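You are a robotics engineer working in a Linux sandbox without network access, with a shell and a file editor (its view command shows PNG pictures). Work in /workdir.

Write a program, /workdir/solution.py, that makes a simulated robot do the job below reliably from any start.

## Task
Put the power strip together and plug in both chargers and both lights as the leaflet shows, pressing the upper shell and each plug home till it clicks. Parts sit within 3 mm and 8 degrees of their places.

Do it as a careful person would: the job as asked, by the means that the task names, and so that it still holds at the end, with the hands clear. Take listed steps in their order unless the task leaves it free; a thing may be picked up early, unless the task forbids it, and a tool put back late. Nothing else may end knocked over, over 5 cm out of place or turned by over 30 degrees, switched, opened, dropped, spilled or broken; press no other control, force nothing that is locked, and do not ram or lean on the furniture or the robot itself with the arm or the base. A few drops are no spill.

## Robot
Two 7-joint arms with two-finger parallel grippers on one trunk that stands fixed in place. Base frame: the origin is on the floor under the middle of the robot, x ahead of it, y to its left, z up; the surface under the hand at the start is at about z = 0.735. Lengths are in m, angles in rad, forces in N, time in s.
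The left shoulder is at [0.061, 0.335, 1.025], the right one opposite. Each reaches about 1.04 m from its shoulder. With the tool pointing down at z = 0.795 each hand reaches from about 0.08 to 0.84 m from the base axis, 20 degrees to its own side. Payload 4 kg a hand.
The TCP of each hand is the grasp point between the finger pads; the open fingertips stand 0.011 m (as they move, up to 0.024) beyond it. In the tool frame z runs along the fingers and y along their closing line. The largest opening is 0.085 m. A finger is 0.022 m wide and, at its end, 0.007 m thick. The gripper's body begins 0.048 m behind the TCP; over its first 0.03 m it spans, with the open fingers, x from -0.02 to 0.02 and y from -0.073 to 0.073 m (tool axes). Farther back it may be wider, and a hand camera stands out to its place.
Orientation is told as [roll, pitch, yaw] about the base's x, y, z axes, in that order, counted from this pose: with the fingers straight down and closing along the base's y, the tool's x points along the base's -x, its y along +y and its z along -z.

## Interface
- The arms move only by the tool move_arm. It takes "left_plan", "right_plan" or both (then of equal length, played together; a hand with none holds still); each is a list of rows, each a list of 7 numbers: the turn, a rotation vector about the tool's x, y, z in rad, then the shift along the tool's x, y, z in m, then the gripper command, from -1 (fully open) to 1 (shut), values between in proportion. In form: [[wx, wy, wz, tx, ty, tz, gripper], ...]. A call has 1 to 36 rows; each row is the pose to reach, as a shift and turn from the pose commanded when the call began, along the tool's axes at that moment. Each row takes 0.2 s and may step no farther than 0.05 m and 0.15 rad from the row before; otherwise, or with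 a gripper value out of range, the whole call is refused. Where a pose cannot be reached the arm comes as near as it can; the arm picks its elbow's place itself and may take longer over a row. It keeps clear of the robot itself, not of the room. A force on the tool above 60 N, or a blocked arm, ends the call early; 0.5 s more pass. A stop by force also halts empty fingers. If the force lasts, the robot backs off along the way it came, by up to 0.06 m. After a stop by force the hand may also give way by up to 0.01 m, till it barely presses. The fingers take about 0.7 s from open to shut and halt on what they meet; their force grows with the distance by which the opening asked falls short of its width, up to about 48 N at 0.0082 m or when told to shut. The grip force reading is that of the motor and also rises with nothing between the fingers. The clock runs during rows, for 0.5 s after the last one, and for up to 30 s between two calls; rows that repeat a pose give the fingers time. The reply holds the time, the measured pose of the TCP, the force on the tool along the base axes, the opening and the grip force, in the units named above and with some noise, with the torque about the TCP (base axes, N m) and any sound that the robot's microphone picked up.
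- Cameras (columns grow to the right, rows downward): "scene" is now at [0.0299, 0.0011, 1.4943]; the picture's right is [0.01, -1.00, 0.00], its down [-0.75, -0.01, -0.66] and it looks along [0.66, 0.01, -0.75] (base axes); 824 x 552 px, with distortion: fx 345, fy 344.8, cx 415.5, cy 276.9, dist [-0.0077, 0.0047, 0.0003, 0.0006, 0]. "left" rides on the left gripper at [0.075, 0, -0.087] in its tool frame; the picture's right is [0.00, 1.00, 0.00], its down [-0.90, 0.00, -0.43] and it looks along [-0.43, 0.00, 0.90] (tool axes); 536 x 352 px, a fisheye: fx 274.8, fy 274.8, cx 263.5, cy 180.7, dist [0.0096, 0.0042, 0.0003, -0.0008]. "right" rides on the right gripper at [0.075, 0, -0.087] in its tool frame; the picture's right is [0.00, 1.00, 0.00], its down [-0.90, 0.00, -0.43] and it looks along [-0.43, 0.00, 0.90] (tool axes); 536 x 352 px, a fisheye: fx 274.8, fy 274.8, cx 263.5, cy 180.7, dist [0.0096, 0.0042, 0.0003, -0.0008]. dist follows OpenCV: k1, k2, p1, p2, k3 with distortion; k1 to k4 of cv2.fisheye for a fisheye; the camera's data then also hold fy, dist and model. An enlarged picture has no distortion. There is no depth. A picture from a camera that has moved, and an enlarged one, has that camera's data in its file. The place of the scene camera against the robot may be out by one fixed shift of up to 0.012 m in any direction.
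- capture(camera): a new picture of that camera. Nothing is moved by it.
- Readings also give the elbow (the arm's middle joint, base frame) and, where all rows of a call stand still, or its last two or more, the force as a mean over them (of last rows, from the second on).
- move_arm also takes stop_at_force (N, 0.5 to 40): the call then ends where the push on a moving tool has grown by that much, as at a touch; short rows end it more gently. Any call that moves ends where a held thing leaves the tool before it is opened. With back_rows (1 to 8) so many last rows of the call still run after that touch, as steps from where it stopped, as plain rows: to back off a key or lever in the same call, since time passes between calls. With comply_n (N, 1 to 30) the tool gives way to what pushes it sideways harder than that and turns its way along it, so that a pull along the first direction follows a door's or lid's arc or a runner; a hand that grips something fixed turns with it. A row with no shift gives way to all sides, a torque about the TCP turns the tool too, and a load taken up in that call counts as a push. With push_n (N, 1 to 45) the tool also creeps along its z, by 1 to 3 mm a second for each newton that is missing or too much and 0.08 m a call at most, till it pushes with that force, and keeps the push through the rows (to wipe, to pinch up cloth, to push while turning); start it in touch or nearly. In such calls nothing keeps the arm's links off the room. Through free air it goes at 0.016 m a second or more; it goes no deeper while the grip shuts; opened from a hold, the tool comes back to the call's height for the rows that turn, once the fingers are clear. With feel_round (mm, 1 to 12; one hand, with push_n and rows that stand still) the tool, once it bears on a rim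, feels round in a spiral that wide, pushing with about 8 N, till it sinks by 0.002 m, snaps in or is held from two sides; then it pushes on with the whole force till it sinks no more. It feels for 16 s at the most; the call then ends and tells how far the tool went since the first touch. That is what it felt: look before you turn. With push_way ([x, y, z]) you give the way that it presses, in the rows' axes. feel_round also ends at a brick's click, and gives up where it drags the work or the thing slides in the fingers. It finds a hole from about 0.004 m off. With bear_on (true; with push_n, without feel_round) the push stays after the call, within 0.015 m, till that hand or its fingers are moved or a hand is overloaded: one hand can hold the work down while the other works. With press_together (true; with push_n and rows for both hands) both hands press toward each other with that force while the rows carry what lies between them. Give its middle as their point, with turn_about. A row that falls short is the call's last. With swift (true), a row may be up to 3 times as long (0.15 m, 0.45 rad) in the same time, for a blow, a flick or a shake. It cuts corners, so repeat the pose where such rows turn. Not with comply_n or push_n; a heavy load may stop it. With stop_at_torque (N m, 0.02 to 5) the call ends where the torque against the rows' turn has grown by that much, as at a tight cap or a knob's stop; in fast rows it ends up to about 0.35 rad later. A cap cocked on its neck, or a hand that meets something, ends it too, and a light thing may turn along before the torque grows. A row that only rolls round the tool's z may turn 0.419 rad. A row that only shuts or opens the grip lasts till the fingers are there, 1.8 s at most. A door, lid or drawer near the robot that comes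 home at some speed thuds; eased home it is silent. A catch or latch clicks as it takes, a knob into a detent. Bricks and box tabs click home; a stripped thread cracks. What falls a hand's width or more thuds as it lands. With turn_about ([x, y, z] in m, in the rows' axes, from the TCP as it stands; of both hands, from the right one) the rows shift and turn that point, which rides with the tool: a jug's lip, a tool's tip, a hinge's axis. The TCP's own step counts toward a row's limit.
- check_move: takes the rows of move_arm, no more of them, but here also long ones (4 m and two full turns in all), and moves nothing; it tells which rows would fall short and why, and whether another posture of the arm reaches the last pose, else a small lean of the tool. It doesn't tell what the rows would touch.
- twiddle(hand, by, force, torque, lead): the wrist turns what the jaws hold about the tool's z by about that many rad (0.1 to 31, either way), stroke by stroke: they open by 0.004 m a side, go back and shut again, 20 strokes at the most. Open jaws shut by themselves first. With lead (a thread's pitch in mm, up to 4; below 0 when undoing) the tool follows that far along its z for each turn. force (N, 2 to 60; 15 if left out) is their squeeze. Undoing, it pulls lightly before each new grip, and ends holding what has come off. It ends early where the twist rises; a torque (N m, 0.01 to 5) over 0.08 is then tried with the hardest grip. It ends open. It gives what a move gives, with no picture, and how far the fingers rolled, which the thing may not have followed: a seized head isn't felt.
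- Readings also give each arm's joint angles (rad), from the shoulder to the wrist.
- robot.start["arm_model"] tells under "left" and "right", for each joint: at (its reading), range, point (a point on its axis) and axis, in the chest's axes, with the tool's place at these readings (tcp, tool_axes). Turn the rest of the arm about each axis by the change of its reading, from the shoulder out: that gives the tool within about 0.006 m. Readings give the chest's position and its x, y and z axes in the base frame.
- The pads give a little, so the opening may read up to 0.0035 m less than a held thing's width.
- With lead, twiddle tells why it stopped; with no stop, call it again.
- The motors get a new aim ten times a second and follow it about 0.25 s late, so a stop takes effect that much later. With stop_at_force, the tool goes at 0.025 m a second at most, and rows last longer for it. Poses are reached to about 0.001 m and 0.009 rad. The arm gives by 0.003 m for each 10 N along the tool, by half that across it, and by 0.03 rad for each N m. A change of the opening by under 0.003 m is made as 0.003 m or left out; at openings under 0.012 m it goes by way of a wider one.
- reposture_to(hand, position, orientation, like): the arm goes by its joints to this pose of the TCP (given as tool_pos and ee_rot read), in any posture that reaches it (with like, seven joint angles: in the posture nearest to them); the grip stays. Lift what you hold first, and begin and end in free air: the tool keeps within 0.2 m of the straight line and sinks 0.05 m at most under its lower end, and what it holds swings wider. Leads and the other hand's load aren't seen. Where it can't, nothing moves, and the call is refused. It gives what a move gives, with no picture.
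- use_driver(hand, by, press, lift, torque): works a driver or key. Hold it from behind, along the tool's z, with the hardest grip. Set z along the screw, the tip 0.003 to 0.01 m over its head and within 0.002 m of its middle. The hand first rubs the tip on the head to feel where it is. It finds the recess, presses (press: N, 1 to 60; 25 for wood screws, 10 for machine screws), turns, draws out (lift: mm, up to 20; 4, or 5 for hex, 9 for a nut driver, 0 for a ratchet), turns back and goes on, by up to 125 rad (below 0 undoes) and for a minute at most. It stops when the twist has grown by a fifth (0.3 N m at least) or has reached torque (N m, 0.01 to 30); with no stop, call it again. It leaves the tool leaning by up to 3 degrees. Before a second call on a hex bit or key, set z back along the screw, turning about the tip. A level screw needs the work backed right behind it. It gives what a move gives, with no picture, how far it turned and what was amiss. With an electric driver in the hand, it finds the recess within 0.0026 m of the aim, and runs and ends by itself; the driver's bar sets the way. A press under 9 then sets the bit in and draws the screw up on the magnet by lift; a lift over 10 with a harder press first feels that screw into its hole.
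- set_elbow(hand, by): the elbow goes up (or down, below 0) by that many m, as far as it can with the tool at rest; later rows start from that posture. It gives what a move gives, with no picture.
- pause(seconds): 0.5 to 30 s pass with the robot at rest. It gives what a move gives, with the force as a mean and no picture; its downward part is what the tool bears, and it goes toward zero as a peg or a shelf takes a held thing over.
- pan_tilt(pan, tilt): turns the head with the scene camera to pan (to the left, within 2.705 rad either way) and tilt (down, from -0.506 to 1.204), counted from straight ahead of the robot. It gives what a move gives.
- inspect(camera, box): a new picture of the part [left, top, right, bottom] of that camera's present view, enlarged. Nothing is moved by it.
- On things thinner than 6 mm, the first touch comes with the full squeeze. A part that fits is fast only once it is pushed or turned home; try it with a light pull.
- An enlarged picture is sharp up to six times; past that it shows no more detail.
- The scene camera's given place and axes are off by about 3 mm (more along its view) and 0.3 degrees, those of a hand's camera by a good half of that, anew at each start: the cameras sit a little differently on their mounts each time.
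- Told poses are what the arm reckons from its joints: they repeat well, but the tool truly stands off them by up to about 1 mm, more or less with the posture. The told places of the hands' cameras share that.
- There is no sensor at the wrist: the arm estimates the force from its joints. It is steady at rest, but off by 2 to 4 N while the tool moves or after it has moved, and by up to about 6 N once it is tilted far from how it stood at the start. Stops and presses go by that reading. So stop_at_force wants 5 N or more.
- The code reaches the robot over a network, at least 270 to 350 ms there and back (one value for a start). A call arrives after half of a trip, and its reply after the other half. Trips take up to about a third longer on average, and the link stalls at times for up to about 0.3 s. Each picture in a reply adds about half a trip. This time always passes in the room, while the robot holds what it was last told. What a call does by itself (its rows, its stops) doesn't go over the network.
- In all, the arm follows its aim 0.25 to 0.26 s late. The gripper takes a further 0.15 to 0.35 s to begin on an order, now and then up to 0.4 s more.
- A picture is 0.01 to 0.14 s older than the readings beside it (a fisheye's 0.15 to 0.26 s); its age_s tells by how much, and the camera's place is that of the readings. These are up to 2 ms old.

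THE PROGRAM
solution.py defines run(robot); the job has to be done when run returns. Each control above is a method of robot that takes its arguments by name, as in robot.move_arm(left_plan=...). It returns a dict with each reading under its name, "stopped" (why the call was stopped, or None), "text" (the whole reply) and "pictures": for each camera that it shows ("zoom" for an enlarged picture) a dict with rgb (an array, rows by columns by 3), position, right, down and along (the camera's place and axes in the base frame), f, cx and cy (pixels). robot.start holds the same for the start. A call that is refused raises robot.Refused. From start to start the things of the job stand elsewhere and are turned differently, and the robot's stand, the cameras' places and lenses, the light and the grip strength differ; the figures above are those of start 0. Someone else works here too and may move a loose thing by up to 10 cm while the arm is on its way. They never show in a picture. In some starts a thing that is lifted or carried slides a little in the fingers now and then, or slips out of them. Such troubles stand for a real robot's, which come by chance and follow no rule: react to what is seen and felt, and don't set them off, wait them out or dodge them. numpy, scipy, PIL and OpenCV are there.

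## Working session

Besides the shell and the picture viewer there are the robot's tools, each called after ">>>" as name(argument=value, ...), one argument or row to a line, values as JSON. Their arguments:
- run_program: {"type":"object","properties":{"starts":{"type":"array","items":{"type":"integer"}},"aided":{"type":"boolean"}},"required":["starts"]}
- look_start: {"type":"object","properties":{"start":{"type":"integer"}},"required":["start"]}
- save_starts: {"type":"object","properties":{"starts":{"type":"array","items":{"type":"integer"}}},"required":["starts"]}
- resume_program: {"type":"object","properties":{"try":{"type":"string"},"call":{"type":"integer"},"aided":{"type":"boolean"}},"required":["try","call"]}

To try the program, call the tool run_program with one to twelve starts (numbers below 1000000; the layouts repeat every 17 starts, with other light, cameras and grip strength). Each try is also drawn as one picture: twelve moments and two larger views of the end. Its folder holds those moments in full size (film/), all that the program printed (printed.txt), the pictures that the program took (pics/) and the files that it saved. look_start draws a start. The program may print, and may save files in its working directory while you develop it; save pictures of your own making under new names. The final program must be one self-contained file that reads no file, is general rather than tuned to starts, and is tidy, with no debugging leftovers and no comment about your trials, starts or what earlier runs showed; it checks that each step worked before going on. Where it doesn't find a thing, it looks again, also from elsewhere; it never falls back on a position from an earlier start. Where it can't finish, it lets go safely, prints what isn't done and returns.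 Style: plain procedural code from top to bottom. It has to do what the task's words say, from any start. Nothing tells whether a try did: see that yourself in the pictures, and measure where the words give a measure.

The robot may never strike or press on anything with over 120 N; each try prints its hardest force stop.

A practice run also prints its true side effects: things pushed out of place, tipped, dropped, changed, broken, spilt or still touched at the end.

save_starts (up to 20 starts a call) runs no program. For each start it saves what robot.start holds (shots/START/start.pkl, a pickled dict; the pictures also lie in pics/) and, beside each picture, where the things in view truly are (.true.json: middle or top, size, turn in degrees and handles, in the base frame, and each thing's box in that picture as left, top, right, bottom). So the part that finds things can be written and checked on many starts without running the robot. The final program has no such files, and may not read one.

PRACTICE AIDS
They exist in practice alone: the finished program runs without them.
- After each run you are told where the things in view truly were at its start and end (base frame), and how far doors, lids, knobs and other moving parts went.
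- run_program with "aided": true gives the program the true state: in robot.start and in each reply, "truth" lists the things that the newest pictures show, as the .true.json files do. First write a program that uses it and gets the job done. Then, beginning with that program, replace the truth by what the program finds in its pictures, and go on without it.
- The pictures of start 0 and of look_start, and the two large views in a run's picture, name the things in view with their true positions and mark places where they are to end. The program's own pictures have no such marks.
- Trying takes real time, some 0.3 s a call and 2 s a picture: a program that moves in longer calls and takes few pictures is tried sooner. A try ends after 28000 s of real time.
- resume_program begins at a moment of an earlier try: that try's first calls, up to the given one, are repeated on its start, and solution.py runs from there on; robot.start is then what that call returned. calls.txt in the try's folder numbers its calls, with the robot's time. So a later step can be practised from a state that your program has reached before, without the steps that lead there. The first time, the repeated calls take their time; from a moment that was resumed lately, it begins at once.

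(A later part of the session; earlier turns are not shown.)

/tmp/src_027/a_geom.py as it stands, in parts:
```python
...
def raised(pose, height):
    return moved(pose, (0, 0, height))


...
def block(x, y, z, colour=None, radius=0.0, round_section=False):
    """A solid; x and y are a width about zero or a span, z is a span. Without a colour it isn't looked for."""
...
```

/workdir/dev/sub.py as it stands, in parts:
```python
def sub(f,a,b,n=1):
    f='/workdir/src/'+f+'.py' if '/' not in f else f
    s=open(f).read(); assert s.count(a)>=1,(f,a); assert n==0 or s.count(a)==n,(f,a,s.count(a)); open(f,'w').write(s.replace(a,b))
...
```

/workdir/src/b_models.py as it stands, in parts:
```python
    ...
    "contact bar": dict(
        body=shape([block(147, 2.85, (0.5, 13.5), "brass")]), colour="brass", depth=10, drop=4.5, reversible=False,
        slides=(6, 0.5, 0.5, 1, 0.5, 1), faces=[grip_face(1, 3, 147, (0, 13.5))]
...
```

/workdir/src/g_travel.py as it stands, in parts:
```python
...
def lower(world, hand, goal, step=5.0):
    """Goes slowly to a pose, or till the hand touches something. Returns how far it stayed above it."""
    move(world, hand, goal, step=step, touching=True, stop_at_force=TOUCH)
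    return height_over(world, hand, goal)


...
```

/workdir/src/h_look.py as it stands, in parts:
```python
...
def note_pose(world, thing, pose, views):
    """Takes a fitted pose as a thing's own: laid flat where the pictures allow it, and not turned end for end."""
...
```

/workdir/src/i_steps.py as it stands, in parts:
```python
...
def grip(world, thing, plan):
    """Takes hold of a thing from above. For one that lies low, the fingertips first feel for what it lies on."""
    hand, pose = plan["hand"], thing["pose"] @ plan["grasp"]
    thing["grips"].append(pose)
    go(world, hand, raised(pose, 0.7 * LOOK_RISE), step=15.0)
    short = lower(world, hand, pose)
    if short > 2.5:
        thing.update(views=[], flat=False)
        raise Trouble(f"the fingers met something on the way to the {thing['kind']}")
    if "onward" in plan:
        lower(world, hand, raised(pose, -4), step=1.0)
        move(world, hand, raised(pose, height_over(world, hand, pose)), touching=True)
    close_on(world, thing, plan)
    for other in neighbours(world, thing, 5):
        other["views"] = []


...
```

```bash
cd /workdir && cat src/h_look.py; cat build.sh resume.sh dev/inject.py dev/x_bardrop.py dev/debug.py dev/sub.py dev/lg.sh
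```

```text
# ---------------------------------------------------------------------------
# Looking: with the head camera over the whole table, with the hand cameras from close by.
# ---------------------------------------------------------------------------

LEAST_MERIT = 0.35
LEAST_WEIGHT = 5.0
SEARCH_ORDER = {"upper shell": 1, "contact bar": 2, "socket insert": 3}
CLOSED_STRIP = shape(
    [block(270, 54, (SHELL_FLOOR, STRIP_TOP - 0.1), "grey")] + JIG["solids"][:10],
    [(rectangle(x, 0, STRIP_TOP - 0.1, length, width), "grey") for x, length, width in WINDOWS]
    + [(circle(x, y, STRIP_TOP - 0.2, 2.7), "grey") for x in SOCKETS for y in (-9.5, 9.5)]
    + [(rectangle(108, 0, STRIP_TOP - 0.2, 5, 12.8), "teal")], even=False)


def tint(world, camera, views):
    cast = np.mean([colour_cast(view) for view in views], 0)
    world[camera]["cast"] = world[camera]["cast"] * cast
    for view in views:
        view["image"] /= np.float32(cast)


def scene_views(world):
    """Two overlapping enlarged pictures of the board and the table around it, with the arms out of the way."""
    for hand in HANDS:
        park(world, hand)
    return [enlarge(world, "scene", apply(world["strip"], [(x, y, 0) for x in span for y in (-120, 300)]))
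            for span in ((-430, 100), (-40, 520))]


def calibrate(world, hand):
    """Finds the error of a hand camera's mount, and the strip's exact place, from three sides of the jig."""
    views, side = [], SIDE[hand]
    for yaw, x in ((0.25, -100), (QUARTER, -130), (np.pi, -80)):
        travel(world, hand, tool_pose(apply(world["strip"], (side * x, 0, 92)), side * yaw), FULL_OPENING)
        views.append(enlarge(world, hand, apply(world["strip"], rectangle(-105 * side, 0, 3, 90, 90))))
    tint(world, hand, views)
    world["strip"] = find_jig(world["strip"], views[0])
    error, world["strip"], score = correct_camera(world, views, (2, 2, 2, 0.3, 0.3, 0.3, 8, 8, 1),
                                                  (8, 4, 2, 2, 1, 1, 0.7, 0.7))
    if score < 0.3:
        raise Trouble(f"the {hand} hand's camera doesn't find the jig")
    world[hand]["mount_error"] = world[hand]["mount_error"] @ error


def get_bearings(world):
    """Finds the board, the leaflet and the parts, and the errors of the three cameras."""
    for hand in HANDS:
        unwind(world, hand)
    whole = enlarge(world, "scene", [(x, y, TABLE_HEIGHT) for x in (450, 950) for y in (-600, 600)])
    tint(world, "scene", [whole])
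    world["strip"] = seen = find_board(whole)[0]
    world["leaflet"] = seen @ LEAFLET_PLACE
    views = scene_views(world)
    for hand in HANDS:
        calibrate(world, hand)
    for view in views:
        view["pose"] = world["strip"] @ inv(seen) @ view["pose"]
    correct_camera(world, views, (3, 3, 5, 0.3, 0.3, 0.3, 1e-3, 1e-3, 1e-3), (10, 5, 2, 1))
    world["scene"]["mount_error"] = inv(views[0]["told"]) @ views[0]["pose"]
    whole["pose"] = whole["told"] @ world["scene"]["mount_error"]
    place = world["strip"] @ LEAFLET_PLACE
    found, score, _ = fit_pose(LEAFLET, place, [whole], (15, 10, 1, 2, 0.5, 3), reaches=(30, 10, 4, 2))
    world["leaflet"] = found if score > 0.15 else place
    survey(world, views)
    for kind, axis in (("contact bar", -EY), ("socket insert", EX)):
        things = [thing for thing in world["things"] if thing["kind"] == kind and thing["pose"] is not None]
        finds = [{key: thing[key] for key in ("pose", "last", "flat")} for thing in things]
        finds.sort(key=lambda find: (inv(world["strip"]) @ find["pose"])[:3, 3] @ axis)
        for thing, find in zip(things, finds):
            thing.update(find)
    world["ready"] = True


def clips_up(pose, view):
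    """A contact bar's pose, turned over if it stands on its head or shows its copper clips along the other edge."""
    def worth(pose):
        pixels = project(view, apply(inv(view["pose"]) @ pose, CLIPS))
        redness = chroma(cv2.remap(view["image"], np.float32([pixels]), None, cv2.INTER_LINEAR))[..., 0]
        return redness.mean() + pose[2, 2] ** 5

    return max(pose, pose @ frame((0, 0, 14), np.pi * EX), key=worth)


def note_pose(world, thing, pose, views):
    """Takes a fitted pose as a thing's own: laid flat where the pictures allow it, and not turned end for end."""
    body, others = body_of(thing), scenery(world, thing)
    middle = apply(pose, body["middle"])
    up = pose[:3, np.abs(pose[2, :3]).argmax()]
    thing.update(flat=False, views=[])
    if abs(up[2]) > np.cos(0.25):
        flat = moved(pose, turn=np.cross(up, EZ) / up[2] * abs(up[2]) ** 0.667, about=middle)
        gap = min(apply(flat, body["skin"])[:, 2].min(), flat[2, 3]) - support_height(world, middle)
        ray = middle - views[0]["pose"][:3, 3]
        in_holder = thing["kind"] == "stick lamp" and flat[2, 2] > 0.9
        lying = -12 < gap < 7 and not in_holder and not over_strip(world, middle)
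        flat = moved(flat, -gap * lying * ray / min(ray[2], -30))
        flat, score, _ = fit_pose(body, flat, views, (2, 2, 0.3 if lying else 3, 0.1, 0.1, 5), others, (2.5, 1, 0.8))
        if score > 0.85 * fit_pose(body, pose, views, (1, 1, 1, 2, 2, 2), others, (0.8,))[1]:
            pose, thing["flat"] = flat, not over_strip(world, middle)
    if thing["kind"] == "contact bar":
        pose = clips_up(pose, views[0])
    before = thing.get("last", world["strip"])
    if body["even"] and pose[:3, 0] @ before[:3, 0] + pose[:3, 1] @ before[:3, 1] < 0:
        pose = pose @ frame(turn=(0, 0, np.pi))
    thing["pose"] = thing["last"] = pose


def in_sight(world, thing):
    """Whether a thing isn't covered by parts that went in after it."""
    if not thing["done"] or "clicks" in KINDS[thing["kind"]]:
        return True
    return not is_done(world, "socket insert" if thing["kind"] == "contact bar" else "upper shell")


def survey(world, views):
    """Checks things against pictures of the whole board, and looks for those that aren't where they were.

    A part that was put in counts as undone only if it is plainly seen elsewhere.
    """
    doubtful = []
    for thing in world["things"]:
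        if thing["pose"] is None or in_sight(world, thing) and max(
                judge(thing, thing["pose"], [view], scenery(world, thing), (1, 1, 1, 2, 2, 2), (2, 1))[1]
                for view in views) < 0.45:
            doubtful.append(thing)
    for thing in doubtful:
        thing["pose"] = thing["pose"] if thing["done"] else None
    for thing in sorted(doubtful, key=lambda thing: (thing["done"], SEARCH_ORDER.get(thing["kind"], 0))):
        finds = [(*search_view(world, thing, view, apply(world["strip"], (0, 90, 15)), 560), view) for view in views]
        pose, merit, weight, view = max(finds, key=lambda find: find[2])
        if thing["done"] and merit > 0.6 and weight > 4 * LEAST_WEIGHT:
            thing["done"] = alike(body_of(thing), pose, thing["pose"], 10, np.inf if body_of(thing)["even"] else 0.3)
        if not thing["done"] and merit > LEAST_MERIT and weight > LEAST_WEIGHT:
            note_pose(world, thing, pose, [view])


def share_shown(thing, pose, view):
    """How much of a thing at a pose lies in a hand's picture, and how much of it the hand leaves in sight."""
    points = apply(pose, surface_points(body_of(thing)["solids"], [8] * 9))
    inside = in_picture(view, project(view, apply(inv(view["pose"]), points)))
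    return inside.mean(), (inside & ~hidden_by(*view["hand"][0], view["pose"][:3, 3], points)).mean()


def agreed(thing, pose, weight, view, others):
    """The pose that suits a thing's earlier pictures and a new one, and the pictures that bear it out.

    If none suits them all, the thing has moved, and the pose from the new picture stands.
    """
    views = [view] + thing["views"][:2]
    if thing["views"]:
        joint = max((judge_both_ways(thing, start, views, others, (4, 4, 6, 20, 20, 20), (6, 3, 1.5, 1))
                     for start in (pose, thing["pose"])), key=lambda fit: fit[2])[0]
        joint, _, borne_out = judge(thing, joint, [view], others, (1, 1, 0.5, 1, 1, 1), (1.5, 0.8))
        if borne_out > 0.65 * weight:
            return joint, views
    return pose, [view]


def refit(world, thing, view, radius):
    """Measures a thing in a close picture, where it was or near there. Returns whether it is seen."""
    body, others = body_of(thing), scenery(world, thing)
    pose, merit, weight = judge_both_ways(thing, thing["pose"], [view], others, (3, 3, 3, 8, 8, 8), (6, 2.5, 1, 0.8))
    if merit < 0.6 or thing["fallen"] or not thing["flat"] or not alike(body, pose, thing["pose"], 5, 0.2):
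        rival = search_view(world, thing, view, centre_of(thing), radius)
        if rival[2] > 1.15 * max(weight, 0):
            pose, merit, weight = rival
    seen = merit > LEAST_MERIT and weight > LEAST_WEIGHT and (
        alike(body, pose, thing["pose"], 15, 0.5)
        or alike(body, pose, thing["pose"], radius, np.inf) and share_shown(thing, pose, view)[0] > 0.95)
    if seen:
        pose, views = agreed(thing, pose, weight, view, others)
        note_pose(world, thing, pose, [view])
        thing.update(views=views, missed=[])
    return seen


def neighbours(world, thing, gap):
    """The other loose things within a gap of a thing, the nearest first."""
    others = [other for other in left_to_do(world) if other is not thing and other["pose"] is not None]
    skin = apply(thing["pose"], body_of(thing)["skin"])
    gaps = [distance_to(body_of(other), other["pose"], skin).min() for other in others]
    return [others[index] for index in np.argsort(gaps) if gaps[index] < gap]


def look_closely(world, hand, thing):
    """Measures a thing, and the loose things beside it, with a hand's camera."""
    beside = neighbours(world, thing, 22)
    points = [apply(each["pose"], body_of(each)["skin"]) for each in [thing] + beside]
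    unsure = thing["fallen"] and not thing["views"]
    view = enlarge(world, hand, np.vstack(points), 45 if unsure else 10 if beside else 22)
    if not refit(world, thing, view, 60 if unsure else 40):
        thing["missed"].append(centre_of(thing))
        thing.update(pose=None, fallen=thing["fallen"] or len(thing["missed"]) > 1)
        raise Trouble(f"the {thing['kind']} isn't where it was")
    for other in beside:
        if share_shown(other, other["pose"], view)[1] > 0.7:
            refit(world, other, view, 15)


def look_from_above(world, point, distance, thing=None):
    """Brings the camera of the hand that can do it most easily over a point. Returns that hand.

    If a thing is given, the camera sees it from another side than in its newest picture.
    """
    options = []
    for hand, yaw, lean in itertools.product(HANDS, np.arange(0.3, 3.4, 0.5), (0, 0.35, 0.7)):
        outward = unit((point - world[hand]["shoulder"]) * (1, 1, 0))
        pose = tool_pose((0, 0, 0), SIDE[hand] * yaw, lean * np.cross(outward, EZ))
        camera = pose @ world[hand]["mount"]
        pose[:3, 3] = point - apply(camera, (0, 0, distance))
        cost = strain(world, hand, pose[:3, :3], pose[None, :3, 3])[0] + 2 * camera[2, 2]
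        if thing:
            earlier = unit(point - thing["views"][0]["pose"][:3, 3])
            cost -= 10 * min(0.55, abs(np.cross(earlier, camera[:3, 2]) @ thing["pose"][:3, 0]))
        options.append((cost + off_by(pose, world[hand]["pose"])[0] / 1000, hand, pose))
    cost, hand, pose = min(options, key=lambda option: option[0])
    if np.isinf(cost):
        raise Trouble("neither hand reaches a place to look from")
    travel(world, hand, pose, FULL_OPENING)
    return hand


def make_sure_of(world, thing):
    """Looks at a thing from above, unless it has been measured or plainly lies flat; after a fall, from two sides."""
    if not thing["views"] and (thing["fallen"] or not thing["flat"] or times_missed(thing, thing["pose"])):
        distance = max(190, 1.1 * np.ptp(body_of(thing)["skin"][:, 0]))
        look_closely(world, look_from_above(world, centre_of(thing), distance), thing)
        if thing["fallen"]:
            look_closely(world, look_from_above(world, centre_of(thing), distance, thing), thing)


def find_again(world, thing):
    """Looks for a thing with the head camera and then, place by place, with the hand cameras."""
    survey(world, scene_views(world))
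    places = [apply(world["strip"], (x, y, 15)) for x in (-300, -100, 100, 300) for y in (-20, 170)]
    last = thing.get("last", world["strip"])[:3, 3]
    for place in sorted(places, key=lambda place: np.linalg.norm(place - last)):
        if thing["pose"] is not None:
            return
        hand = look_from_above(world, place, 280)
        view = enlarge(world, hand, place + 140 * SIGNS * (1, 1, 0))
        pose, merit, weight = search_view(world, thing, view, place, 200)
        if merit > LEAST_MERIT and weight > LEAST_WEIGHT:
            note_pose(world, thing, pose, [view])
    if thing["pose"] is None:
        raise Trouble(f"the {thing['kind']} is nowhere to be seen")


def arm_error(world, hand):
    """The move from the strip's place to where a hand sees it; it makes up for errors of the arm and its camera."""
    strip, closed = world["strip"], is_done(world, "upper shell")
    view = enlarge(world, hand, apply(strip, [(x, y, 0) for x in (-220, 220) for y in (-60, 170)]))
    others = [(body, pose) for body, pose in scenery(world)[2:]
              if not closed or apply(inv(strip), pose[:3, 3])[2] > STRIP_TOP - 3]
    pose, score, support = fit_pose(CLOSED_STRIP if closed else JIG, strip, [view], (1.5, 1.5, 0.5, 0.6, 0.6, 0.6),
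                                    others, (4.5, 2, 1, 0.7, 0.7), about=view["pose"][:3, 3])
    return pose @ inv(strip) if score > 0.15 and support > 8 else np.eye(4)


def look_at_load(world, hand):
    """Measures how the held thing sits in the fingers; it may have slid or turned between the pads."""
    arm, thing = world[hand], world[hand]["load"]
    held, body = arm["pose"] @ inv(arm["grasp"]), body_of(thing)
    view = enlarge(world, hand, apply(held, body["skin"]), 18)
    across = unit(arm["pose"][:3, 1] * (1, 1, 0))
    axes = axes_frame(arm["pose"][:3, 3], np.cross(across, EZ), across, EZ)
    slides = KINDS[thing["kind"]].get("slides", (6, 0.5, 6, 1, 20, 1))
    firm = np.minimum(slides, (2, 1, 1.5, 1, 3, 1))
    pose, score, support = fit_pose(body, held, [view], firm, (), (4, 1.5, 0.8, 0.6), axes)
    slid = fit_pose(body, held, [view], slides, (), (12, 5, 2, 1, 0.6), axes)
    if slid[2] > 1.15 * support + 2:
        pose, score, support = slid
    if score < 0.2:
        raise Trouble(f"the {thing['kind']} isn't seen in the fingers")
    thing["pose"], arm["grasp"] = pose, inv(pose) @ arm["pose"]


def seated(world, hand, thing, goal):
    """Whether a hand's picture shows a thing at its goal, the right way up."""
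    body = body_of(thing)
    view = enlarge(world, hand, apply(goal, body["skin"]), 15)
    pose, merit, _ = judge_both_ways(thing, goal, [view], scenery(world, thing), (2, 2, 3, 5, 5, 5), (4, 1.5, 0.8))
    return merit > 0.45 and alike(body, pose, goal, 2.5, 0.07)
#!/bin/bash
# build.sh [final | extra files...]
cd /workdir
if [ "$1" = final ]; then cat src/*.py > solution.py; else cat src/*.py dev/debug.py "$@" > solution.py; fi
python3 -c "import ast,sys; ast.parse(open('solution.py').read())" && python3 -m pyflakes solution.py 2>/dev/null | head
#!/bin/bash
# resume.sh <run folder name> <call> [extra files]: builds a solution that goes on from a saved state
cd /workdir
cat > /tmp/resume_run.py <<EOT
def new_world(robot):
    world = _pickle.load(open("/workdir/runs/$1/state$2.pkl", "rb"))
    world["robot"] = _Spy(robot); world["robot"].n = $2; _W.append(world)
    for t in world["things"]: t.setdefault("views", []); t["tries"] = 0
    return world
EOT
shift; shift
./build.sh /tmp/resume_run.py "$@"

# ---- practice only: drops parts on the way ----
_DROP_KINDS = set(KINDS) - {"contact bar"}
_DROP_SHARE = 0.55
_DROPS = 1
_dice = []
_go = go
def go(world, hand, goal, **options):
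    arm = world[hand]; t = arm["load"]
    if not _dice: _dice.append(np.random.default_rng(int(world["robot"].start["pictures"]["scene"]["rgb"].sum())))
    if t and options.get("step") == 32.0 and t["kind"] in _DROP_KINDS and t.get("injected", 0) < _DROPS and not (t["kind"] == "contact bar" and arm["width"] > 6):
        t["injected"] = t.get("injected", 0) + 1
        if _dice[0].random() < _DROP_SHARE:
            poses = poses_between(world, hand, arm["aim"], goal, 32.0) + [goal] * 3
            k = min(33, int(_dice[0].integers(0, len(poses) - 3)))
            rows = rows_for(arm["aim"], poses[:k], arm["opening"]) + rows_for(arm["aim"], poses[k:k + 3], arm["width"] + 10)
            note_readings(world, world["robot"].move_arm(**{hand + "_plan": rows}))
            arm.update(aim=arm["pose"], opening=arm["width"])
            dbg("INJECT", t["kind"], "%d/%d" % (k, len(poses) - 3), arm["pose"][:3, 3].round())
            raise Trouble(f"the {lose_load(arm)['kind']} was dropped for practice")
    return _go(world, hand, goal, **options)
MOST_TRIES = 8
_DROP_KINDS = {"contact bar"}
_DROP_SHARE = 1.0
MOST_TRIES = 10
_DROPS = 2
_ltd = left_to_do
def left_to_do(world):
    return _ltd(world) if _tb.extract_stack()[-2].name != "run" else [thing for thing in world["things"][:2] if not thing["done"]]

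# ---- development only ----
import pickle as _pickle, time as _time, traceback as _tb
np.set_printoptions(precision=2, suppress=True, linewidth=200)
_LOG = []
_W = []
_print = print
def dbg(*a):
    with open("log.txt", "a") as f: _print(*a, file=f)
_follow, _enlarge = follow, enlarge
def follow(world, hand, poses, opening=None, touching=False, **options):
    rb = world["robot"]
    r = _follow(world, hand, poses, opening, touching, **options)
    a = world[hand]; L = rb.last
    extra = " | ".join(l for l in L["text"].splitlines() if not re.match("clock|left|right|chest|head|truth|stopped", l))[:200]
    dbg("  #%d t%.0f %s" % (rb.n, L["clock"], hand[0]), a["pose"][:3, 3].round(1), "e", (a["pose"][:3, 3] - poses[-1][:3, 3]).round(1), (1000 * turn_of(a["pose"] @ inv(poses[-1]))).round().astype(int), "F", a["force"].round().astype(int), "w%.1f %.0fN" % (a["width"], L[hand + "_gripper_force"]), "ELBOW %.0f" % a["elbow"][2] if a["elbow"][2] < 1100 else "", *[("feel" if k == "feel_round" else v) for k, v in options.items() if k != "push_way"], "STOP " + r[11:90].replace("the force on the tool changed by as much as was asked", "touch") if r else "", extra)
    return r
def _state(world):
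    return _pickle.loads(_pickle.dumps(dict({k: v for k, v in world.items() if k != "robot"}, things=[dict(t, views=[]) for t in world["things"]])))
def _flush(): _pickle.dump(_LOG, open("log.pkl", "wb"))
def enlarge(world, camera, points, margin=0.0):
    v = _enlarge(world, camera, points, margin)
    L = world["robot"].last_any
    _LOG.append(dict(n=world["robot"].n, camera=camera, told=v["told"], tool=world[camera]["pose"].copy(), width=world[camera].get("width"), err=world[camera]["mount_error"], truth=L.get("truth"), cast=world[camera]["cast"], state=_state(world), fits=[], tag=_tb.extract_stack()[-2].name))
    _flush()
    dbg("  #%d pic %d %s f %.0f" % (world["robot"].n, len(_LOG) - 1, camera, v["f"]), _LOG[-1]["tag"])
    return v
class _Spy:
    def __init__(self, robot):
        self.r = robot; self.start = robot.start; self.Refused = robot.Refused; self.n = 0; self.last = self.last_any = robot.start
    def __getattr__(self, name):
        def call(**k):
            try: r = getattr(self.r, name)(**k)
            except self.Refused as e:
                dbg("  REFUSED", name, e); raise
            finally: self.n += 1
            self.last_any = r
            if "clock" in r: self.last = r
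            if name == "check_move" and "fall short" in r["text"]: dbg("  check:", r["text"][:160])
            if name == "set_elbow": dbg("  SET_ELBOW", r[k["hand"] + "_elbow"], r["stopped"])
            if name == "reposture_to": dbg("  repost", k["hand"], r[k["hand"] + "_joint angles"], r["stopped"])
            return r
        return call
_new_world = new_world
def new_world(robot):
    w = _new_world(_Spy(robot)); _W.append(w); return w
def _name(body):
    return next((k for k, v in KINDS.items() if v["body"] is body), None) or next((k for k, v in globals().items() if v is body), "?")
_fit_pose = fit_pose
def fit_pose(body, pose, views, spread, others=(), reaches=(4, 1.5, 0.8), axes=np.eye(4), **k):
    r = _fit_pose(body, pose, views, spread, others, reaches, axes, **k)
    st = [f.name for f in _tb.extract_stack()]
    if "search_view" not in st and "find_jig" not in st and "survey" not in st and _LOG:
        d = axes[:3, :3].T @ (apply(r[0], body["middle"]) - apply(pose, body["middle"]))
        dbg("     fit", st[-2], _name(body), "d", d.round(1), "deg", np.degrees(axes[:3, :3].T @ turn_of(r[0] @ inv(pose))).round(1), "sc %.2f sup %.0f" % r[1:])
        _LOG[-1]["fits"].append((st[-2], _name(body), pose, r[0])); _flush()
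    return r
def _wrap(name, before=None, after=None):
    f = globals()[name]
    def g(*a, **k):
        t = _time.process_time()
        if before: before(*a, **k)
        r = f(*a, **k)
        if after: after(r, _time.process_time() - t, *a, **k)
        return r
    globals()[name] = g
_NAMES = {'contact bar': 'brass contact bar', 'green charger': 'green travel charger', 'pink charger': 'pink travel charger', 'night light': 'orange night light', 'stick lamp': 'purple stick lamp'}
def _vs_truth(thing):
    tr = _LOG[-1]["truth"] if _LOG else None
    if thing["pose"] is None: return "NONE"
    c = centre_of(thing); s = "%s tilt %.0f" % (c.round(1), np.degrees(np.arccos(np.clip(thing["pose"][2, 2], -1, 1))))
    cand = [x for x in tr or [] if x["name"] == _NAMES.get(thing["kind"], thing["kind"])]
    if not cand: return s
    b = min(cand, key=lambda x: np.linalg.norm(1000 * np.array(x["centre"]) - c))
    return s + " /%s err %s" % (b["tilt"], (c - 1000 * np.array(b["centre"])).round(1))
def _show(w, p, pose):
    def one(T):
        n = pose_numbers(w, p['hand'], T); return f"yaw {np.degrees(n[3]):.0f} lean {np.degrees(np.linalg.norm(n[4:])):.0f}{'H' if T[2,0]>0.05 else 'L' if T[2,0]<-0.05 else ''} r{wrist_turn(w,p['hand'],T)[1]:.0f}"
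    return f"{p['hand'][0]} {'' if p['seated'] else 'STAGE '}worth {p['worth']:.1f} w{p['width']:.0f}/{p['opening']:.0f} tip {apply(p['grasp'],(0,0,fingertip(p['width']))).round()} pick {one(pose@p['grasp'])} place {one(p['target']@p['grasp'])}"
_wrap("advance", before=lambda w, t: (dbg("== %s (call %d)" % (t["kind"], w["robot"].n)), _pickle.dump(_state(w), open("state%d.pkl" % w["robot"].n, "wb"))))
_wrap("choose_plan", after=lambda r, dt, w, t, *a: dbg("  PLAN", t["kind"], r and _show(w, r, t["pose"]), "%.1fs" % dt))
_wrap("seated", after=lambda r, dt, *a: dbg("  SEATED", r))
_wrap("refit", after=lambda r, dt, w, t, *a: dbg("  LOOK", t["kind"], r, _vs_truth(t), "flat" if t.get("flat") else "", "%.1fs" % dt))
_wrap("look_at_load", after=lambda r, dt, w, h, *a: dbg("  LOAD", _vs_truth(w[h]["load"]) if w[h]["load"] else None, r))
_old = {}
_wrap("survey", before=lambda w, v: _old.update({id(t): t["pose"] for t in w["things"]}), after=lambda r, dt, w, v: [dbg("  SURVEY", t["kind"], _vs_truth(t), "flat" if t.get("flat") else "") for t in w["things"] if t["pose"] is None or t["pose"] is not _old[id(t)]] + [dbg("  SURVEYED %.1fs" % dt)])
_wrap("search_view", after=lambda r, dt, w, t, *a: t["done"] and dbg("  DOUBT", t["kind"], "%.2f %.0f" % r[1:]))
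_wrap("correct_camera", after=lambda r, dt, *a: dbg("  CAMERA", r[0][:3, 3], np.degrees(turn_of(r[0])), "strip", r[1][:3, 3], np.degrees(turn_of(r[1]))[2].round(2), "sc %.2f" % r[2]))
def print(*a):
    _print(*a); dbg("PRINT", *a)
_wrap("pushing_plan", after=lambda r, dt, w, t: dbg("  PUSH", t["kind"], centre_of(t).round(), r[0], "tip", apply(r[1], (0, 0, 24.6)).round(1), "shift", r[2].round(), "%.1fs" % dt))
_wrap("agreed", after=lambda r, dt, t, p, *a: t["views"] and dbg("  AGREED", len(r[1]), "moved %.1f mm %.2f rad" % off_by(p, r[0])))
_wrap("pass_on", before=lambda w, p: dbg("  PASS", _show(w, p["onward"], p["target"])))
def sub(f,a,b,n=1):
    f='/workdir/src/'+f+'.py' if '/' not in f else f
    s=open(f).read(); assert s.count(a)>=1,(f,a); assert n==0 or s.count(a)==n,(f,a,s.count(a)); open(f,'w').write(s.replace(a,b))
def redef(f,name,text):
    import re
    f='/workdir/src/'+f+'.py'; s=open(f).read()
    m=re.search(r'^def '+name+r'\(.*?(?=\n\n\n|\n*\Z)',s,re.S|re.M); assert m,(f,name)
    open(f,'w').write(s[:m.start()]+text.strip('\n')+s[m.end():])
#!/bin/bash
# lg.sh <run folder prefix> [from pattern]: compact log
f=$(ls -d /workdir/runs/$1* | head -1)/log.txt
if [ -n "$2" ]; then sed -n "/$2/,\$p" $f; else cat $f; fi | grep -v "fit note_pose" | sed -e 's/  */ /g' -e 's/\[ /[/g' -e 's/\. / /g' -e 's/\.\]/]/g' -e 's/ \]/]/g'
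```

```bash
cd /workdir && python3 - <<'E'
exec(open('dev/sub.py').read())
sub('b_models','block(147, 2.85, (0.5, 13.5), "brass")','block(147, 2.9, (0, 13.5), "brass")')
sub('h_look','''        note_pose(world, thing, pose, [view])
        thing.update(views=views, missed=[])''','''        note_pose(world, thing, pose, views)
        thing.update(views=views, missed=[])''')
E
grep -n "onward" src/*.py; sed -n 1,200p dev/t_reg.py | head -60; ls runs | tail -30
```

```text
src/f_plan.py:229:            onward = there and seating_plans(world, thing, picks_for(world, thing["kind"], stage, maps), maps)
src/f_plan.py:230:            if onward:
src/f_plan.py:231:                plans += [dict(plan, worth=plan["worth"] + onward[0]["worth"]) for plan in there]
src/f_plan.py:249:                plans.append(dict(give, onward=take, worth=give["worth"] + take["worth"] + min(gap, 35) / 8))
src/i_steps.py:82:    if "onward" in plan:
src/i_steps.py:92:    hand, onward = plan["hand"], plan["onward"]
src/i_steps.py:93:    arm, thing, taker = world[hand], world[hand]["load"], onward["hand"]
src/i_steps.py:96:    go(world, taker, held @ onward["grasp"] @ back, opening=onward["opening"], settle=2)
src/i_steps.py:102:    go(world, taker, thing["pose"] @ onward["grasp"] @ back, step=15.0)
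src/i_steps.py:103:    go(world, taker, thing["pose"] @ onward["grasp"], step=5.0, stop_at_force=TOUCH)
src/i_steps.py:104:    close_on(world, thing, onward)
src/i_steps.py:105:    world[taker]["origin"], arm["load"] = raised(onward["target"], 10), None
src/i_steps.py:256:    if "onward" in plan:
src/i_steps.py:258:        plan = plan["onward"]
# t_reg.py close|survey run:start... : prints only bad results
exec(open('/workdir/dev/replay.py').read().split("if __name__")[0])
def bad(t,e,lim):
    s=vs_truth(t,e)
    m=re.match(r'err \[(.*)\] tilt (\d+)/(\d+)',s)
    if not m: return s
    err=np.linalg.norm([float(x) for x in m[1].split()])
    return s if err>lim or abs(int(m[2])-int(m[3]))>2*lim else None
mode=sys.argv[1]; n=0; t0=time.time()
if mode=='close':
    for name,e in entries(sys.argv[2:],'look_closely'):
        w=copy.deepcopy(e['state']); v=view_of(e); enlarge=lambda *a,**k: v; n+=1
        who,kind,p0,_=e['fits'][0]
        t=min([t for t in w['things'] if t['kind']==kind and t['pose'] is not None],key=lambda t:off_by(t['pose'],p0)[0])
        try:
            look_closely(w,e['camera'],t)
            if bad(t,e,3): print(squeeze(f"{name} {kind} {bad(t,e,3)}"))
        except Trouble as x: print(name,'TROUBLE',x)
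else:
    for a in sys.argv[2:]:
        p=a.split(':'); L=LOG(int(p[0]),p[1])
        idx=[i for i,e in enumerate(L) if e['tag']=='scene_views'][::2]
        for i in idx:
            if len(p)>2 and str(i) not in p[2].split(','): continue
            if i<3:
                w=copy.deepcopy(L[9]['state'])
                for t in w['things']: t.update(pose=None); t.pop('last',None)
            else: w=copy.deepcopy(L[i]['state'])
            vs=[LV(L[j],w['scene']['mount_error']) for j in (i,i+1)]; n+=1
            before={id(t):t['pose'] for t in w['things']}; survey(w,vs); e=dict(truth=(L[i]['truth'] or [])+(L[i+1]['truth'] or []))
            for t in w['things']:
                if (t['pose'] is None or t['pose'] is not before[id(t)]) and bad(t,e,7): print(squeeze(f"{a}:{i} {t['kind']} {bad(t,e,7)}"))
print(mode,n,'cases %.0fs'%(time.time()-t0))
021_start53
021_start54
021_start55
022_start46
022_start50
022_start55
023_start46
024_start46
025_start56
025_start57
026_start40
026_start42
026_start45
027_start58
027_start59
027_start60
027_start61
027_start62
027_start63
027_start64
027_start65
027_start66
027_start67
027_start68
027_start69
028_start66
029_start40
029_start41
029_start44
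029_start45
```

```bash
cd /workdir && dev/lg.sh 029_start45 | grep -v "fit \|pic " | cut -c1-170 | sed -n 1,400p | grep -n "==\|PLAN\|PRINT\|LOOK\|INJECT\|PUSH" | head -80
```

```text
27:== contact bar (call 18)
29: PLAN contact bar l worth -4.1 w3/17 tip [0 0 12] pick yaw 90 lean 35H r722 place yaw 90 lean 35H r572 1.2s
31: LOOK contact bar True [775.1 55.8 751] tilt 0 /0 err [0.1 0.8 -0] flat 0.1s
36:INJECT contact bar 3/5 [619 44 821]
37:PRINT Trouble: the contact bar was dropped for practice
39:== contact bar (call 28)
43: LOOK contact bar True [645.9 33 751] tilt 0 /1 err [0.9 1 -2] flat 7.3s
46: LOOK contact bar True [643.8 32 751.1] tilt 0 /1 err [-1.2 -0 -1.9] flat 5.6s
47: PLAN contact bar None 0.4s
48: PUSH contact bar [644 32 751] left tip [644.2 120.5 748.9] shift [-0 -80 -0] 6.0s
53:== contact bar (call 38)
55: LOOK contact bar True [644.3 -49.2 751] tilt 0 /0 err [-0.7 -0.2 -3] flat 3.6s
58: LOOK contact bar True [644.6 -48 754.1] tilt 2 /0 err [-0.4 1 0.1] 7.2s
60: PLAN contact bar r worth -2.7 w3/17 tip [0 0 11] pick yaw -90 lean 2 r665 place yaw -90 lean 0 r671 0.6s
63: LOOK contact bar True [644.5 -48.5 751] tilt 0 /0 err [-0.5 0.5 -3] flat 3.3s
64: PLAN contact bar r worth -4.2 w3/17 tip [60 0 8] pick yaw -90 lean 5L r642 place yaw -90 lean 5L r655 0.4s
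67: LOOK contact bar True [644.4 -50.3 751] tilt 0 /0 err [-0.6 -1.3 -3] flat 5.2s
72:INJECT contact bar 1/3 [619 -29 821]
73:PRINT Trouble: the contact bar was dropped for practice
75:== contact bar (call 55)
79: LOOK contact bar True [615.9 23.9 766.2] tilt 22 /17 err [-2.1 0.9 9.2] 3.6s
82: LOOK contact bar True [618.2 23.2 757.9] tilt 17 /17 err [0.2 0.2 0.9] 5.2s
83: PLAN contact bar l worth -4.3 w3/17 tip [24 0 11] pick yaw 90 lean 17 r564 place yaw 90 lean 0 r654 0.4s
86: LOOK contact bar True [617.7 23.1 757.8] tilt 18 /17 err [-0.3 0.1 0.8] 7.6s
91:PRINT Trouble: the fingers didn't close squarely on the contact bar
94:== contact bar (call 70)
96: LOOK contact bar True [618.7 16.1 763.5] tilt 19 /8 err [-0.3 -6.9 6.5] 4.0s
99: LOOK contact bar True [617 23.4 754.5] tilt 0 /8 err [-2 0.4 -2.5] 4.7s
100: PLAN contact bar l worth -2.6 w3/17 tip [0 0 11] pick yaw 90 lean 5H r630 place yaw 90 lean 5H r629 0.4s
103: LOOK contact bar True [618.1 16.2 762.9] tilt 0 /8 err [-0.9 -6.8 5.9] 4.5s
104: PLAN contact bar l worth 0.1 w3/17 tip [0 0 7] pick yaw 90 lean 0 r648 place yaw 90 lean 0 r642 0.7s
107: LOOK contact bar True [618 18.3 761.5] tilt 0 /8 err [-1 -4.7 4.5] 4.4s
112:PRINT Trouble: the fingers didn't close squarely on the contact bar
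115:== contact bar (call 86)
117: LOOK contact bar True [615.8 23.3 760.7] tilt 0 /12 err [-3.2 1.3 5.7] 3.9s
120: LOOK contact bar True [617.3 22.7 754.2] tilt 0 /12 err [-1.7 0.7 -0.8] 5.1s
121: PLAN contact bar l worth -2.7 w3/17 tip [0 0 11] pick yaw 90 lean 0 r644 place yaw 90 lean 0 r643 0.4s
124: LOOK contact bar True [617.5 22.8 754.8] tilt 0 /12 err [-1.5 0.8 -0.2] 4.4s
129:PRINT Trouble: the fingers didn't close squarely on the contact bar
132:== contact bar (call 99)
134: LOOK contact bar True [621.1 23 755] tilt 0 /11 err [2.1 -0 -0] 4.8s
137: LOOK contact bar True [621.9 14.4 764.4] tilt 18 /11 err [2.9 -8.6 9.4] 4.9s
138: PLAN contact bar l worth -1.7 w3/17 tip [0 0 11] pick yaw 93 lean 26H r697 place yaw 90 lean 20H r594 0.7s
141: LOOK contact bar True [619.8 23.1 757.8] tilt 16 /11 err [0.8 0.1 2.8] 7.0s
142: PLAN contact bar l worth -6.3 w3/17 tip [12 0 11] pick yaw 91 lean 18H r715 place yaw 90 lean 5H r634 0.4s
145: LOOK contact bar True [622.6 22.9 768.4] tilt 13 /11 err [3.6 -0.1 13.4] 7.6s
146: PLAN contact bar l worth -0.4 w3/17 tip [0 0 8] pick yaw 91 lean 14H r698 place yaw 90 lean 10H r616 0.9s
149: LOOK contact bar True [620.2 23.8 757.7] tilt 9 /11 err [1.2 0.8 2.7] 3.8s
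150: PLAN contact bar l worth -1.6 w3/17 tip [0 0 11] pick yaw 90 lean 9 r692 place yaw 90 lean 0 r643 0.4s
153: LOOK contact bar True [620.3 23.6 755.4] tilt 8 /11 err [1.3 0.6 0.4] 4.5s
158:PRINT Trouble: the fingers didn't close squarely on the contact bar
161:== contact bar (call 121)
163: LOOK contact bar True [621.2 23 755.1] tilt 0 /12 err [1.2 0 0.1] 4.8s
165: LOOK contact bar False [621.2 23 755.1] tilt 0 /12 err [1.2 0 0.1] 4.2s
166:PRINT Trouble: the contact bar isn't where it was
168:== contact bar (call 126)
172: LOOK contact bar True [615 23.6 768.8] tilt 0 /12 err [-5 0.6 13.8] 4.3s
175: LOOK contact bar True [623 10.7 769.4] tilt 17 /12 err [3 -12.3 14.4] 4.0s
177: PLAN contact bar r worth -0.6 w3/17 tip [0 0 8] pick yaw -92 lean 23H r700 place yaw -90 lean 10H r641 1.0s
180: LOOK contact bar True [620.6 23.1 754.4] tilt 0 /12 err [0.6 0.1 -0.6] 6.7s
181: PLAN contact bar r worth -2.7 w3/17 tip [0 0 11] pick yaw -90 lean 0 r670 place yaw -90 lean 0 r671 0.3s
184: LOOK contact bar True [620.5 30 761.3] tilt 0 /12 err [0.5 7 6.3] 5.3s
186: PLAN contact bar l worth 0.1 w3/17 tip [0 0 7] pick yaw 90 lean 0 r643 place yaw 90 lean 0 r642 0.8s
189: LOOK contact bar True [620.8 30.6 765.3] tilt 0 /12 err [0.8 7.6 10.3] 4.8s
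194:PRINT Trouble: the fingers didn't close squarely on the contact bar
197:== contact bar (call 149)
199: LOOK contact bar True [616.8 28.9 765.9] tilt 6 /12 err [-3.2 5.9 10.9] 5.0s
202: LOOK contact bar True [621.9 25.7 764] tilt 23 /12 err [1.9 2.7 9] 4.6s
203: PLAN contact bar l worth -3.6 w3/17 tip [0 0 11] pick yaw 93 lean 28H r720 place yaw 90 lean 15H r605 0.5s
206: LOOK contact bar True [619.6 24.7 758] tilt 22 /12 err [-0.4 1.7 3] 4.4s
208: PLAN contact bar r worth -7.2 w3/17 tip [60 0 11] pick yaw -93 lean 25H r717 place yaw -90 lean 20H r593 0.6s
211: LOOK contact bar True [618.5 22.9 754.8] tilt 18 /12 err [-1.5 -0.1 -0.2] 4.9s
212: PLAN contact bar None 0.5s
213: PUSH contact bar [618 23 755] left tip [618.3 111.4 757] shift [0 -80 0] 3.6s
220:PRINT Not done: contact bar, contact bar.
```

```bash
cd /workdir && python3 - <<'E'
exec(open('dev/sub.py').read())
sub('i_steps','''    """Takes hold of a thing from above. For one that lies low, the fingertips first feel for what it lies on."""''',
'''    """Takes hold of a thing from above. A fallen bar gives little to hold, so the fingertips feel their way deeper."""''')
sub('i_steps','''    if "onward" in plan:
        lower(world, hand, raised(pose, -4), step=1.0)''','''    if thing["kind"] == "contact bar" and (thing["fallen"] or "onward" in plan):
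        lower(world, hand, raised(pose, -4), step=1.0)''')
E
./build.sh dev/inject.py dev/x_bardrop.py
```

```text
(no output)
```

>>> run_program(
  starts=[45,42,43,47],
  aided=true,
)

```text
start 45: the program ran to its end; ended at 357 s after 129 calls; force stops 0; side effects: none; picture: runs/030_start45/film.png
truly, at the start (base frame, m): brass contact bar middle [0.715, 0.055, 0.751], turned -90.0 degrees; brass contact bar middle [0.775, 0.055, 0.751], turned -90.0 degrees; overload breaker middle [0.58, 0.295, 0.76], turned -84.0 degrees; rocker module middle [0.59, 0.23, 0.761], turned -95.0 degrees; charging module middle [0.67, 0.285, 0.759], turned -86.0 degrees; socket insert middle [0.76, 0.28, 0.759], turned -87.0 degrees; socket insert middle [0.75, 0.2, 0.759], turned -96.0 degrees; socket insert middle [0.576, -0.252, 0.759], turned 119.0 degrees; upper shell middle [0.67, 0.365, 0.759], turned 0.0 degrees; green travel charger middle [0.765, -0.359, 0.747], turned -137.0 degrees; pink travel charger middle [0.847, -0.243, 0.747], turned -78.0 degrees; orange night light middle [0.646, -0.308, 0.759], turned -112.0 degrees; purple stick lamp middle [0.75, -0.095, 0.777], turned -90.0 degrees; lower shell middle [0.61, 0.04, 0.75], turned -90.0 degrees; blue work board middle [0.67, 0.04, 0.748], turned -90.0 degrees
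truly, at the end (base frame, m): brass contact bar middle [0.601, 0.028, 0.755], turned -90.0 degrees; brass contact bar middle [0.62, 0.028, 0.755], turned -90.0 degrees; overload breaker middle [0.58, 0.295, 0.76], turned -84.0 degrees; rocker module middle [0.59, 0.23, 0.761], turned -95.0 degrees; charging module middle [0.67, 0.285, 0.759], turned -86.0 degrees; socket insert middle [0.76, 0.28, 0.759], turned -87.0 degrees; socket insert middle [0.75, 0.2, 0.759], turned -96.0 degrees; socket insert middle [0.576, -0.252, 0.759], turned 119.0 degrees; upper shell middle [0.67, 0.365, 0.759], turned 0.0 degrees; green travel charger middle [0.765, -0.359, 0.747], turned -137.0 degrees; pink travel charger middle [0.847, -0.243, 0.747], turned -78.0 degrees; orange night light middle [0.646, -0.308, 0.759], turned -112.0 degrees; purple stick lamp middle [0.75, -0.095, 0.777], turned -90.0 degrees
Trouble: the contact bar was dropped for practice
Trouble: the contact bar was dropped for practice
Trouble: the contact bar was dropped for practice
Trouble: the contact bar was dropped for practice
The power strip is together and all four plugs have clicked home.

start 42: the program ran to its end; ended at 600 s after 192 calls; force stops 0; side effects: none; picture: runs/030_start42/film.png
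truly, at the start (base frame, m): brass contact bar middle [0.715, 0.055, 0.751], turned -90.0 degrees; brass contact bar middle [0.775, 0.055, 0.751], turned -90.0 degrees; overload breaker middle [0.58, 0.295, 0.76], turned -84.0 degrees; rocker module middle [0.59, 0.23, 0.761], turned -95.0 degrees; charging module middle [0.67, 0.285, 0.759], turned -86.0 degrees; socket insert middle [0.76, 0.28, 0.759], turned -87.0 degrees; socket insert middle [0.75, 0.2, 0.759], turned -96.0 degrees; socket insert middle [0.61, -0.175, 0.759], turned -82.0 degrees; upper shell middle [0.67, 0.365, 0.759], turned 0.0 degrees; green travel charger middle [0.596, -0.257, 0.756], turned 6.0 degrees; pink travel charger middle [0.742, -0.318, 0.756], turned -94.0 degrees; orange night light middle [0.646, -0.236, 0.759], turned -120.0 degrees; purple stick lamp middle [0.75, -0.095, 0.777], turned -90.0 degrees; lower shell middle [0.61, 0.04, 0.75], turned -90.0 degrees; blue work board middle [0.67, 0.04, 0.748], turned -90.0 degrees
truly, at the end (base frame, m): brass contact bar middle [0.6, 0.028, 0.755], turned -90.0 degrees; brass contact bar middle [0.619, 0.028, 0.755], turned -90.0 degrees; overload breaker middle [0.58, 0.295, 0.76], turned -84.0 degrees; rocker module middle [0.59, 0.23, 0.761], turned -95.0 degrees; charging module middle [0.67, 0.285, 0.759], turned -86.0 degrees; socket insert middle [0.76, 0.28, 0.759], turned -87.0 degrees; socket insert middle [0.75, 0.2, 0.759], turned -96.0 degrees; socket insert middle [0.61, -0.175, 0.759], turned -82.0 degrees; upper shell middle [0.67, 0.365, 0.759], turned 0.0 degrees; green travel charger middle [0.596, -0.257, 0.756], turned 12.0 degrees; pink travel charger middle [0.742, -0.318, 0.756], turned -95.0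 degrees; orange night light middle [0.646, -0.236, 0.759], turned -120.0 degrees; purple stick lamp middle [0.75, -0.095, 0.777], turned -90.0 degrees
Trouble: the contact bar was dropped for practice
Trouble: the contact bar was dropped for practice
Trouble: the contact bar slipped out of the fingers
Trouble: the contact bar was dropped for practice
Trouble: the contact bar was dropped for practice
The power strip is together and all four plugs have clicked home.

start 43: the program ran to its end; ended at 228 s after 64 calls; force stops 0; side effects: strip bar2 on the floor; picture: runs/030_start43/film.png
truly, at the start (base frame, m): brass contact bar middle [0.715, 0.055, 0.751], turned -90.0 degrees; brass contact bar middle [0.775, 0.055, 0.751], turned -90.0 degrees; overload breaker middle [0.58, 0.295, 0.76], turned -84.0 degrees; rocker module middle [0.59, 0.23, 0.761], turned -95.0 degrees; charging module middle [0.67, 0.285, 0.759], turned -86.0 degrees; socket insert middle [0.76, 0.28, 0.759], turned -87.0 degrees; socket insert middle [0.75, 0.2, 0.759], turned -96.0 degrees; socket insert middle [0.61, -0.175, 0.759], turned -82.0 degrees; upper shell middle [0.67, 0.365, 0.759], turned 0.0 degrees; green travel charger middle [0.654, -0.279, 0.756], turned 32.0 degrees; pink travel charger middle [0.793, -0.368, 0.747], turned -106.0 degrees; orange night light middle [0.81, -0.274, 0.759], turned 50.0 degrees; purple stick lamp middle [0.75, -0.095, 0.777], turned -90.0 degrees; lower shell middle [0.61, 0.04, 0.75], turned -90.0 degrees; blue work board middle [0.67, 0.04, 0.748], turned -90.0 degrees
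truly, at the end (base frame, m): brass contact bar middle [0.715, 0.055, 0.751], turned -90.0 degrees; brass contact bar middle [0.341, -0.01, 0.007], turned 53.0 degrees; overload breaker middle [0.58, 0.295, 0.76], turned -84.0 degrees; rocker module middle [0.59, 0.23, 0.761], turned -95.0 degrees; charging module middle [0.67, 0.285, 0.759], turned -86.0 degrees; socket insert middle [0.76, 0.28, 0.759], turned -87.0 degrees; socket insert middle [0.75, 0.2, 0.759], turned -96.0 degrees; socket insert middle [0.61, -0.175, 0.759], turned -82.0 degrees; upper shell middle [0.67, 0.365, 0.759], turned 0.0 degrees; green travel charger middle [0.654, -0.279, 0.756], turned 37.0 degrees; pink travel charger middle [0.793, -0.368, 0.747], turned -106.0 degrees; orange night light middle [0.81, -0.274, 0.759], turned 50.0 degrees; purple stick lamp middle [0.75, -0.095, 0.777], turned -90.0 degrees
Trouble: the contact bar was dropped for practice
Trouble: the contact bar was dropped for practice
Trouble: there is no way to grip the contact bar
Trouble: there is no way to grip the contact bar
Trouble: there is no way to grip the contact bar
Trouble: there is no way to grip the contact bar
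Trouble: there is no way to grip the contact bar
Trouble: there is no way to grip the contact bar
Trouble: there is no way to grip the contact bar
Trouble: there is no way to grip the contact bar
Not done: contact bar, contact bar.

start 47: the program ran to its end; ended at 273 s after 77 calls; force stops 0; side effects: strip bar2 on the floor; picture: runs/030_start47/film.png
truly, at the start (base frame, m): brass contact bar middle [0.715, 0.055, 0.751], turned -90.0 degrees; brass contact bar middle [0.775, 0.055, 0.751], turned -90.0 degrees; overload breaker middle [0.58, 0.295, 0.76], turned -84.0 degrees; rocker module middle [0.59, 0.23, 0.761], turned -95.0 degrees; charging module middle [0.67, 0.285, 0.759], turned -86.0 degrees; socket insert middle [0.76, 0.28, 0.759], turned -87.0 degrees; socket insert middle [0.75, 0.2, 0.759], turned -96.0 degrees; socket insert middle [0.626, -0.271, 0.759], turned 179.0 degrees; upper shell middle [0.67, 0.365, 0.759], turned 0.0 degrees; green travel charger middle [0.75, -0.22, 0.773], turned -90.0 degrees; pink travel charger middle [0.558, -0.235, 0.756], turned -58.0 degrees; orange night light middle [0.8, -0.254, 0.759], turned -163.0 degrees; purple stick lamp middle [0.75, -0.095, 0.777], turned -90.0 degrees; lower shell middle [0.61, 0.04, 0.75], turned -90.0 degrees; blue work board middle [0.67, 0.04, 0.748], turned -90.0 degrees
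truly, at the end (base frame, m): brass contact bar middle [0.715, 0.055, 0.751], turned -90.0 degrees; brass contact bar middle [0.281, -0.499, 0.001], turned -100.0 degrees; overload breaker middle [0.58, 0.295, 0.76], turned -84.0 degrees; rocker module middle [0.59, 0.23, 0.761], turned -95.0 degrees; charging module middle [0.67, 0.285, 0.759], turned -86.0 degrees; socket insert middle [0.76, 0.28, 0.759], turned -87.0 degrees; socket insert middle [0.75, 0.2, 0.759], turned -96.0 degrees; socket insert middle [0.626, -0.271, 0.759], turned 179.0 degrees; upper shell middle [0.67, 0.365, 0.759], turned 0.0 degrees; green travel charger middle [0.75, -0.22, 0.773], turned -90.0 degrees; pink travel charger middle [0.558, -0.235, 0.756], turned -63.0 degrees; orange night light middle [0.8, -0.254, 0.759], turned -163.0 degrees; purple stick lamp middle [0.75, -0.095, 0.777], turned -90.0 degrees
Trouble: the contact bar was dropped for practice
Trouble: the contact bar was dropped for practice
Trouble: there is no way to grip the contact bar
Trouble: there is no way to grip the contact bar
Trouble: there is no way to grip the contact bar
Trouble: there is no way to grip the contact bar
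Trouble: there is no way to grip the contact bar
Trouble: there is no way to grip the contact bar
Trouble: there is no way to grip the contact bar
Not done: contact bar, contact bar.
```

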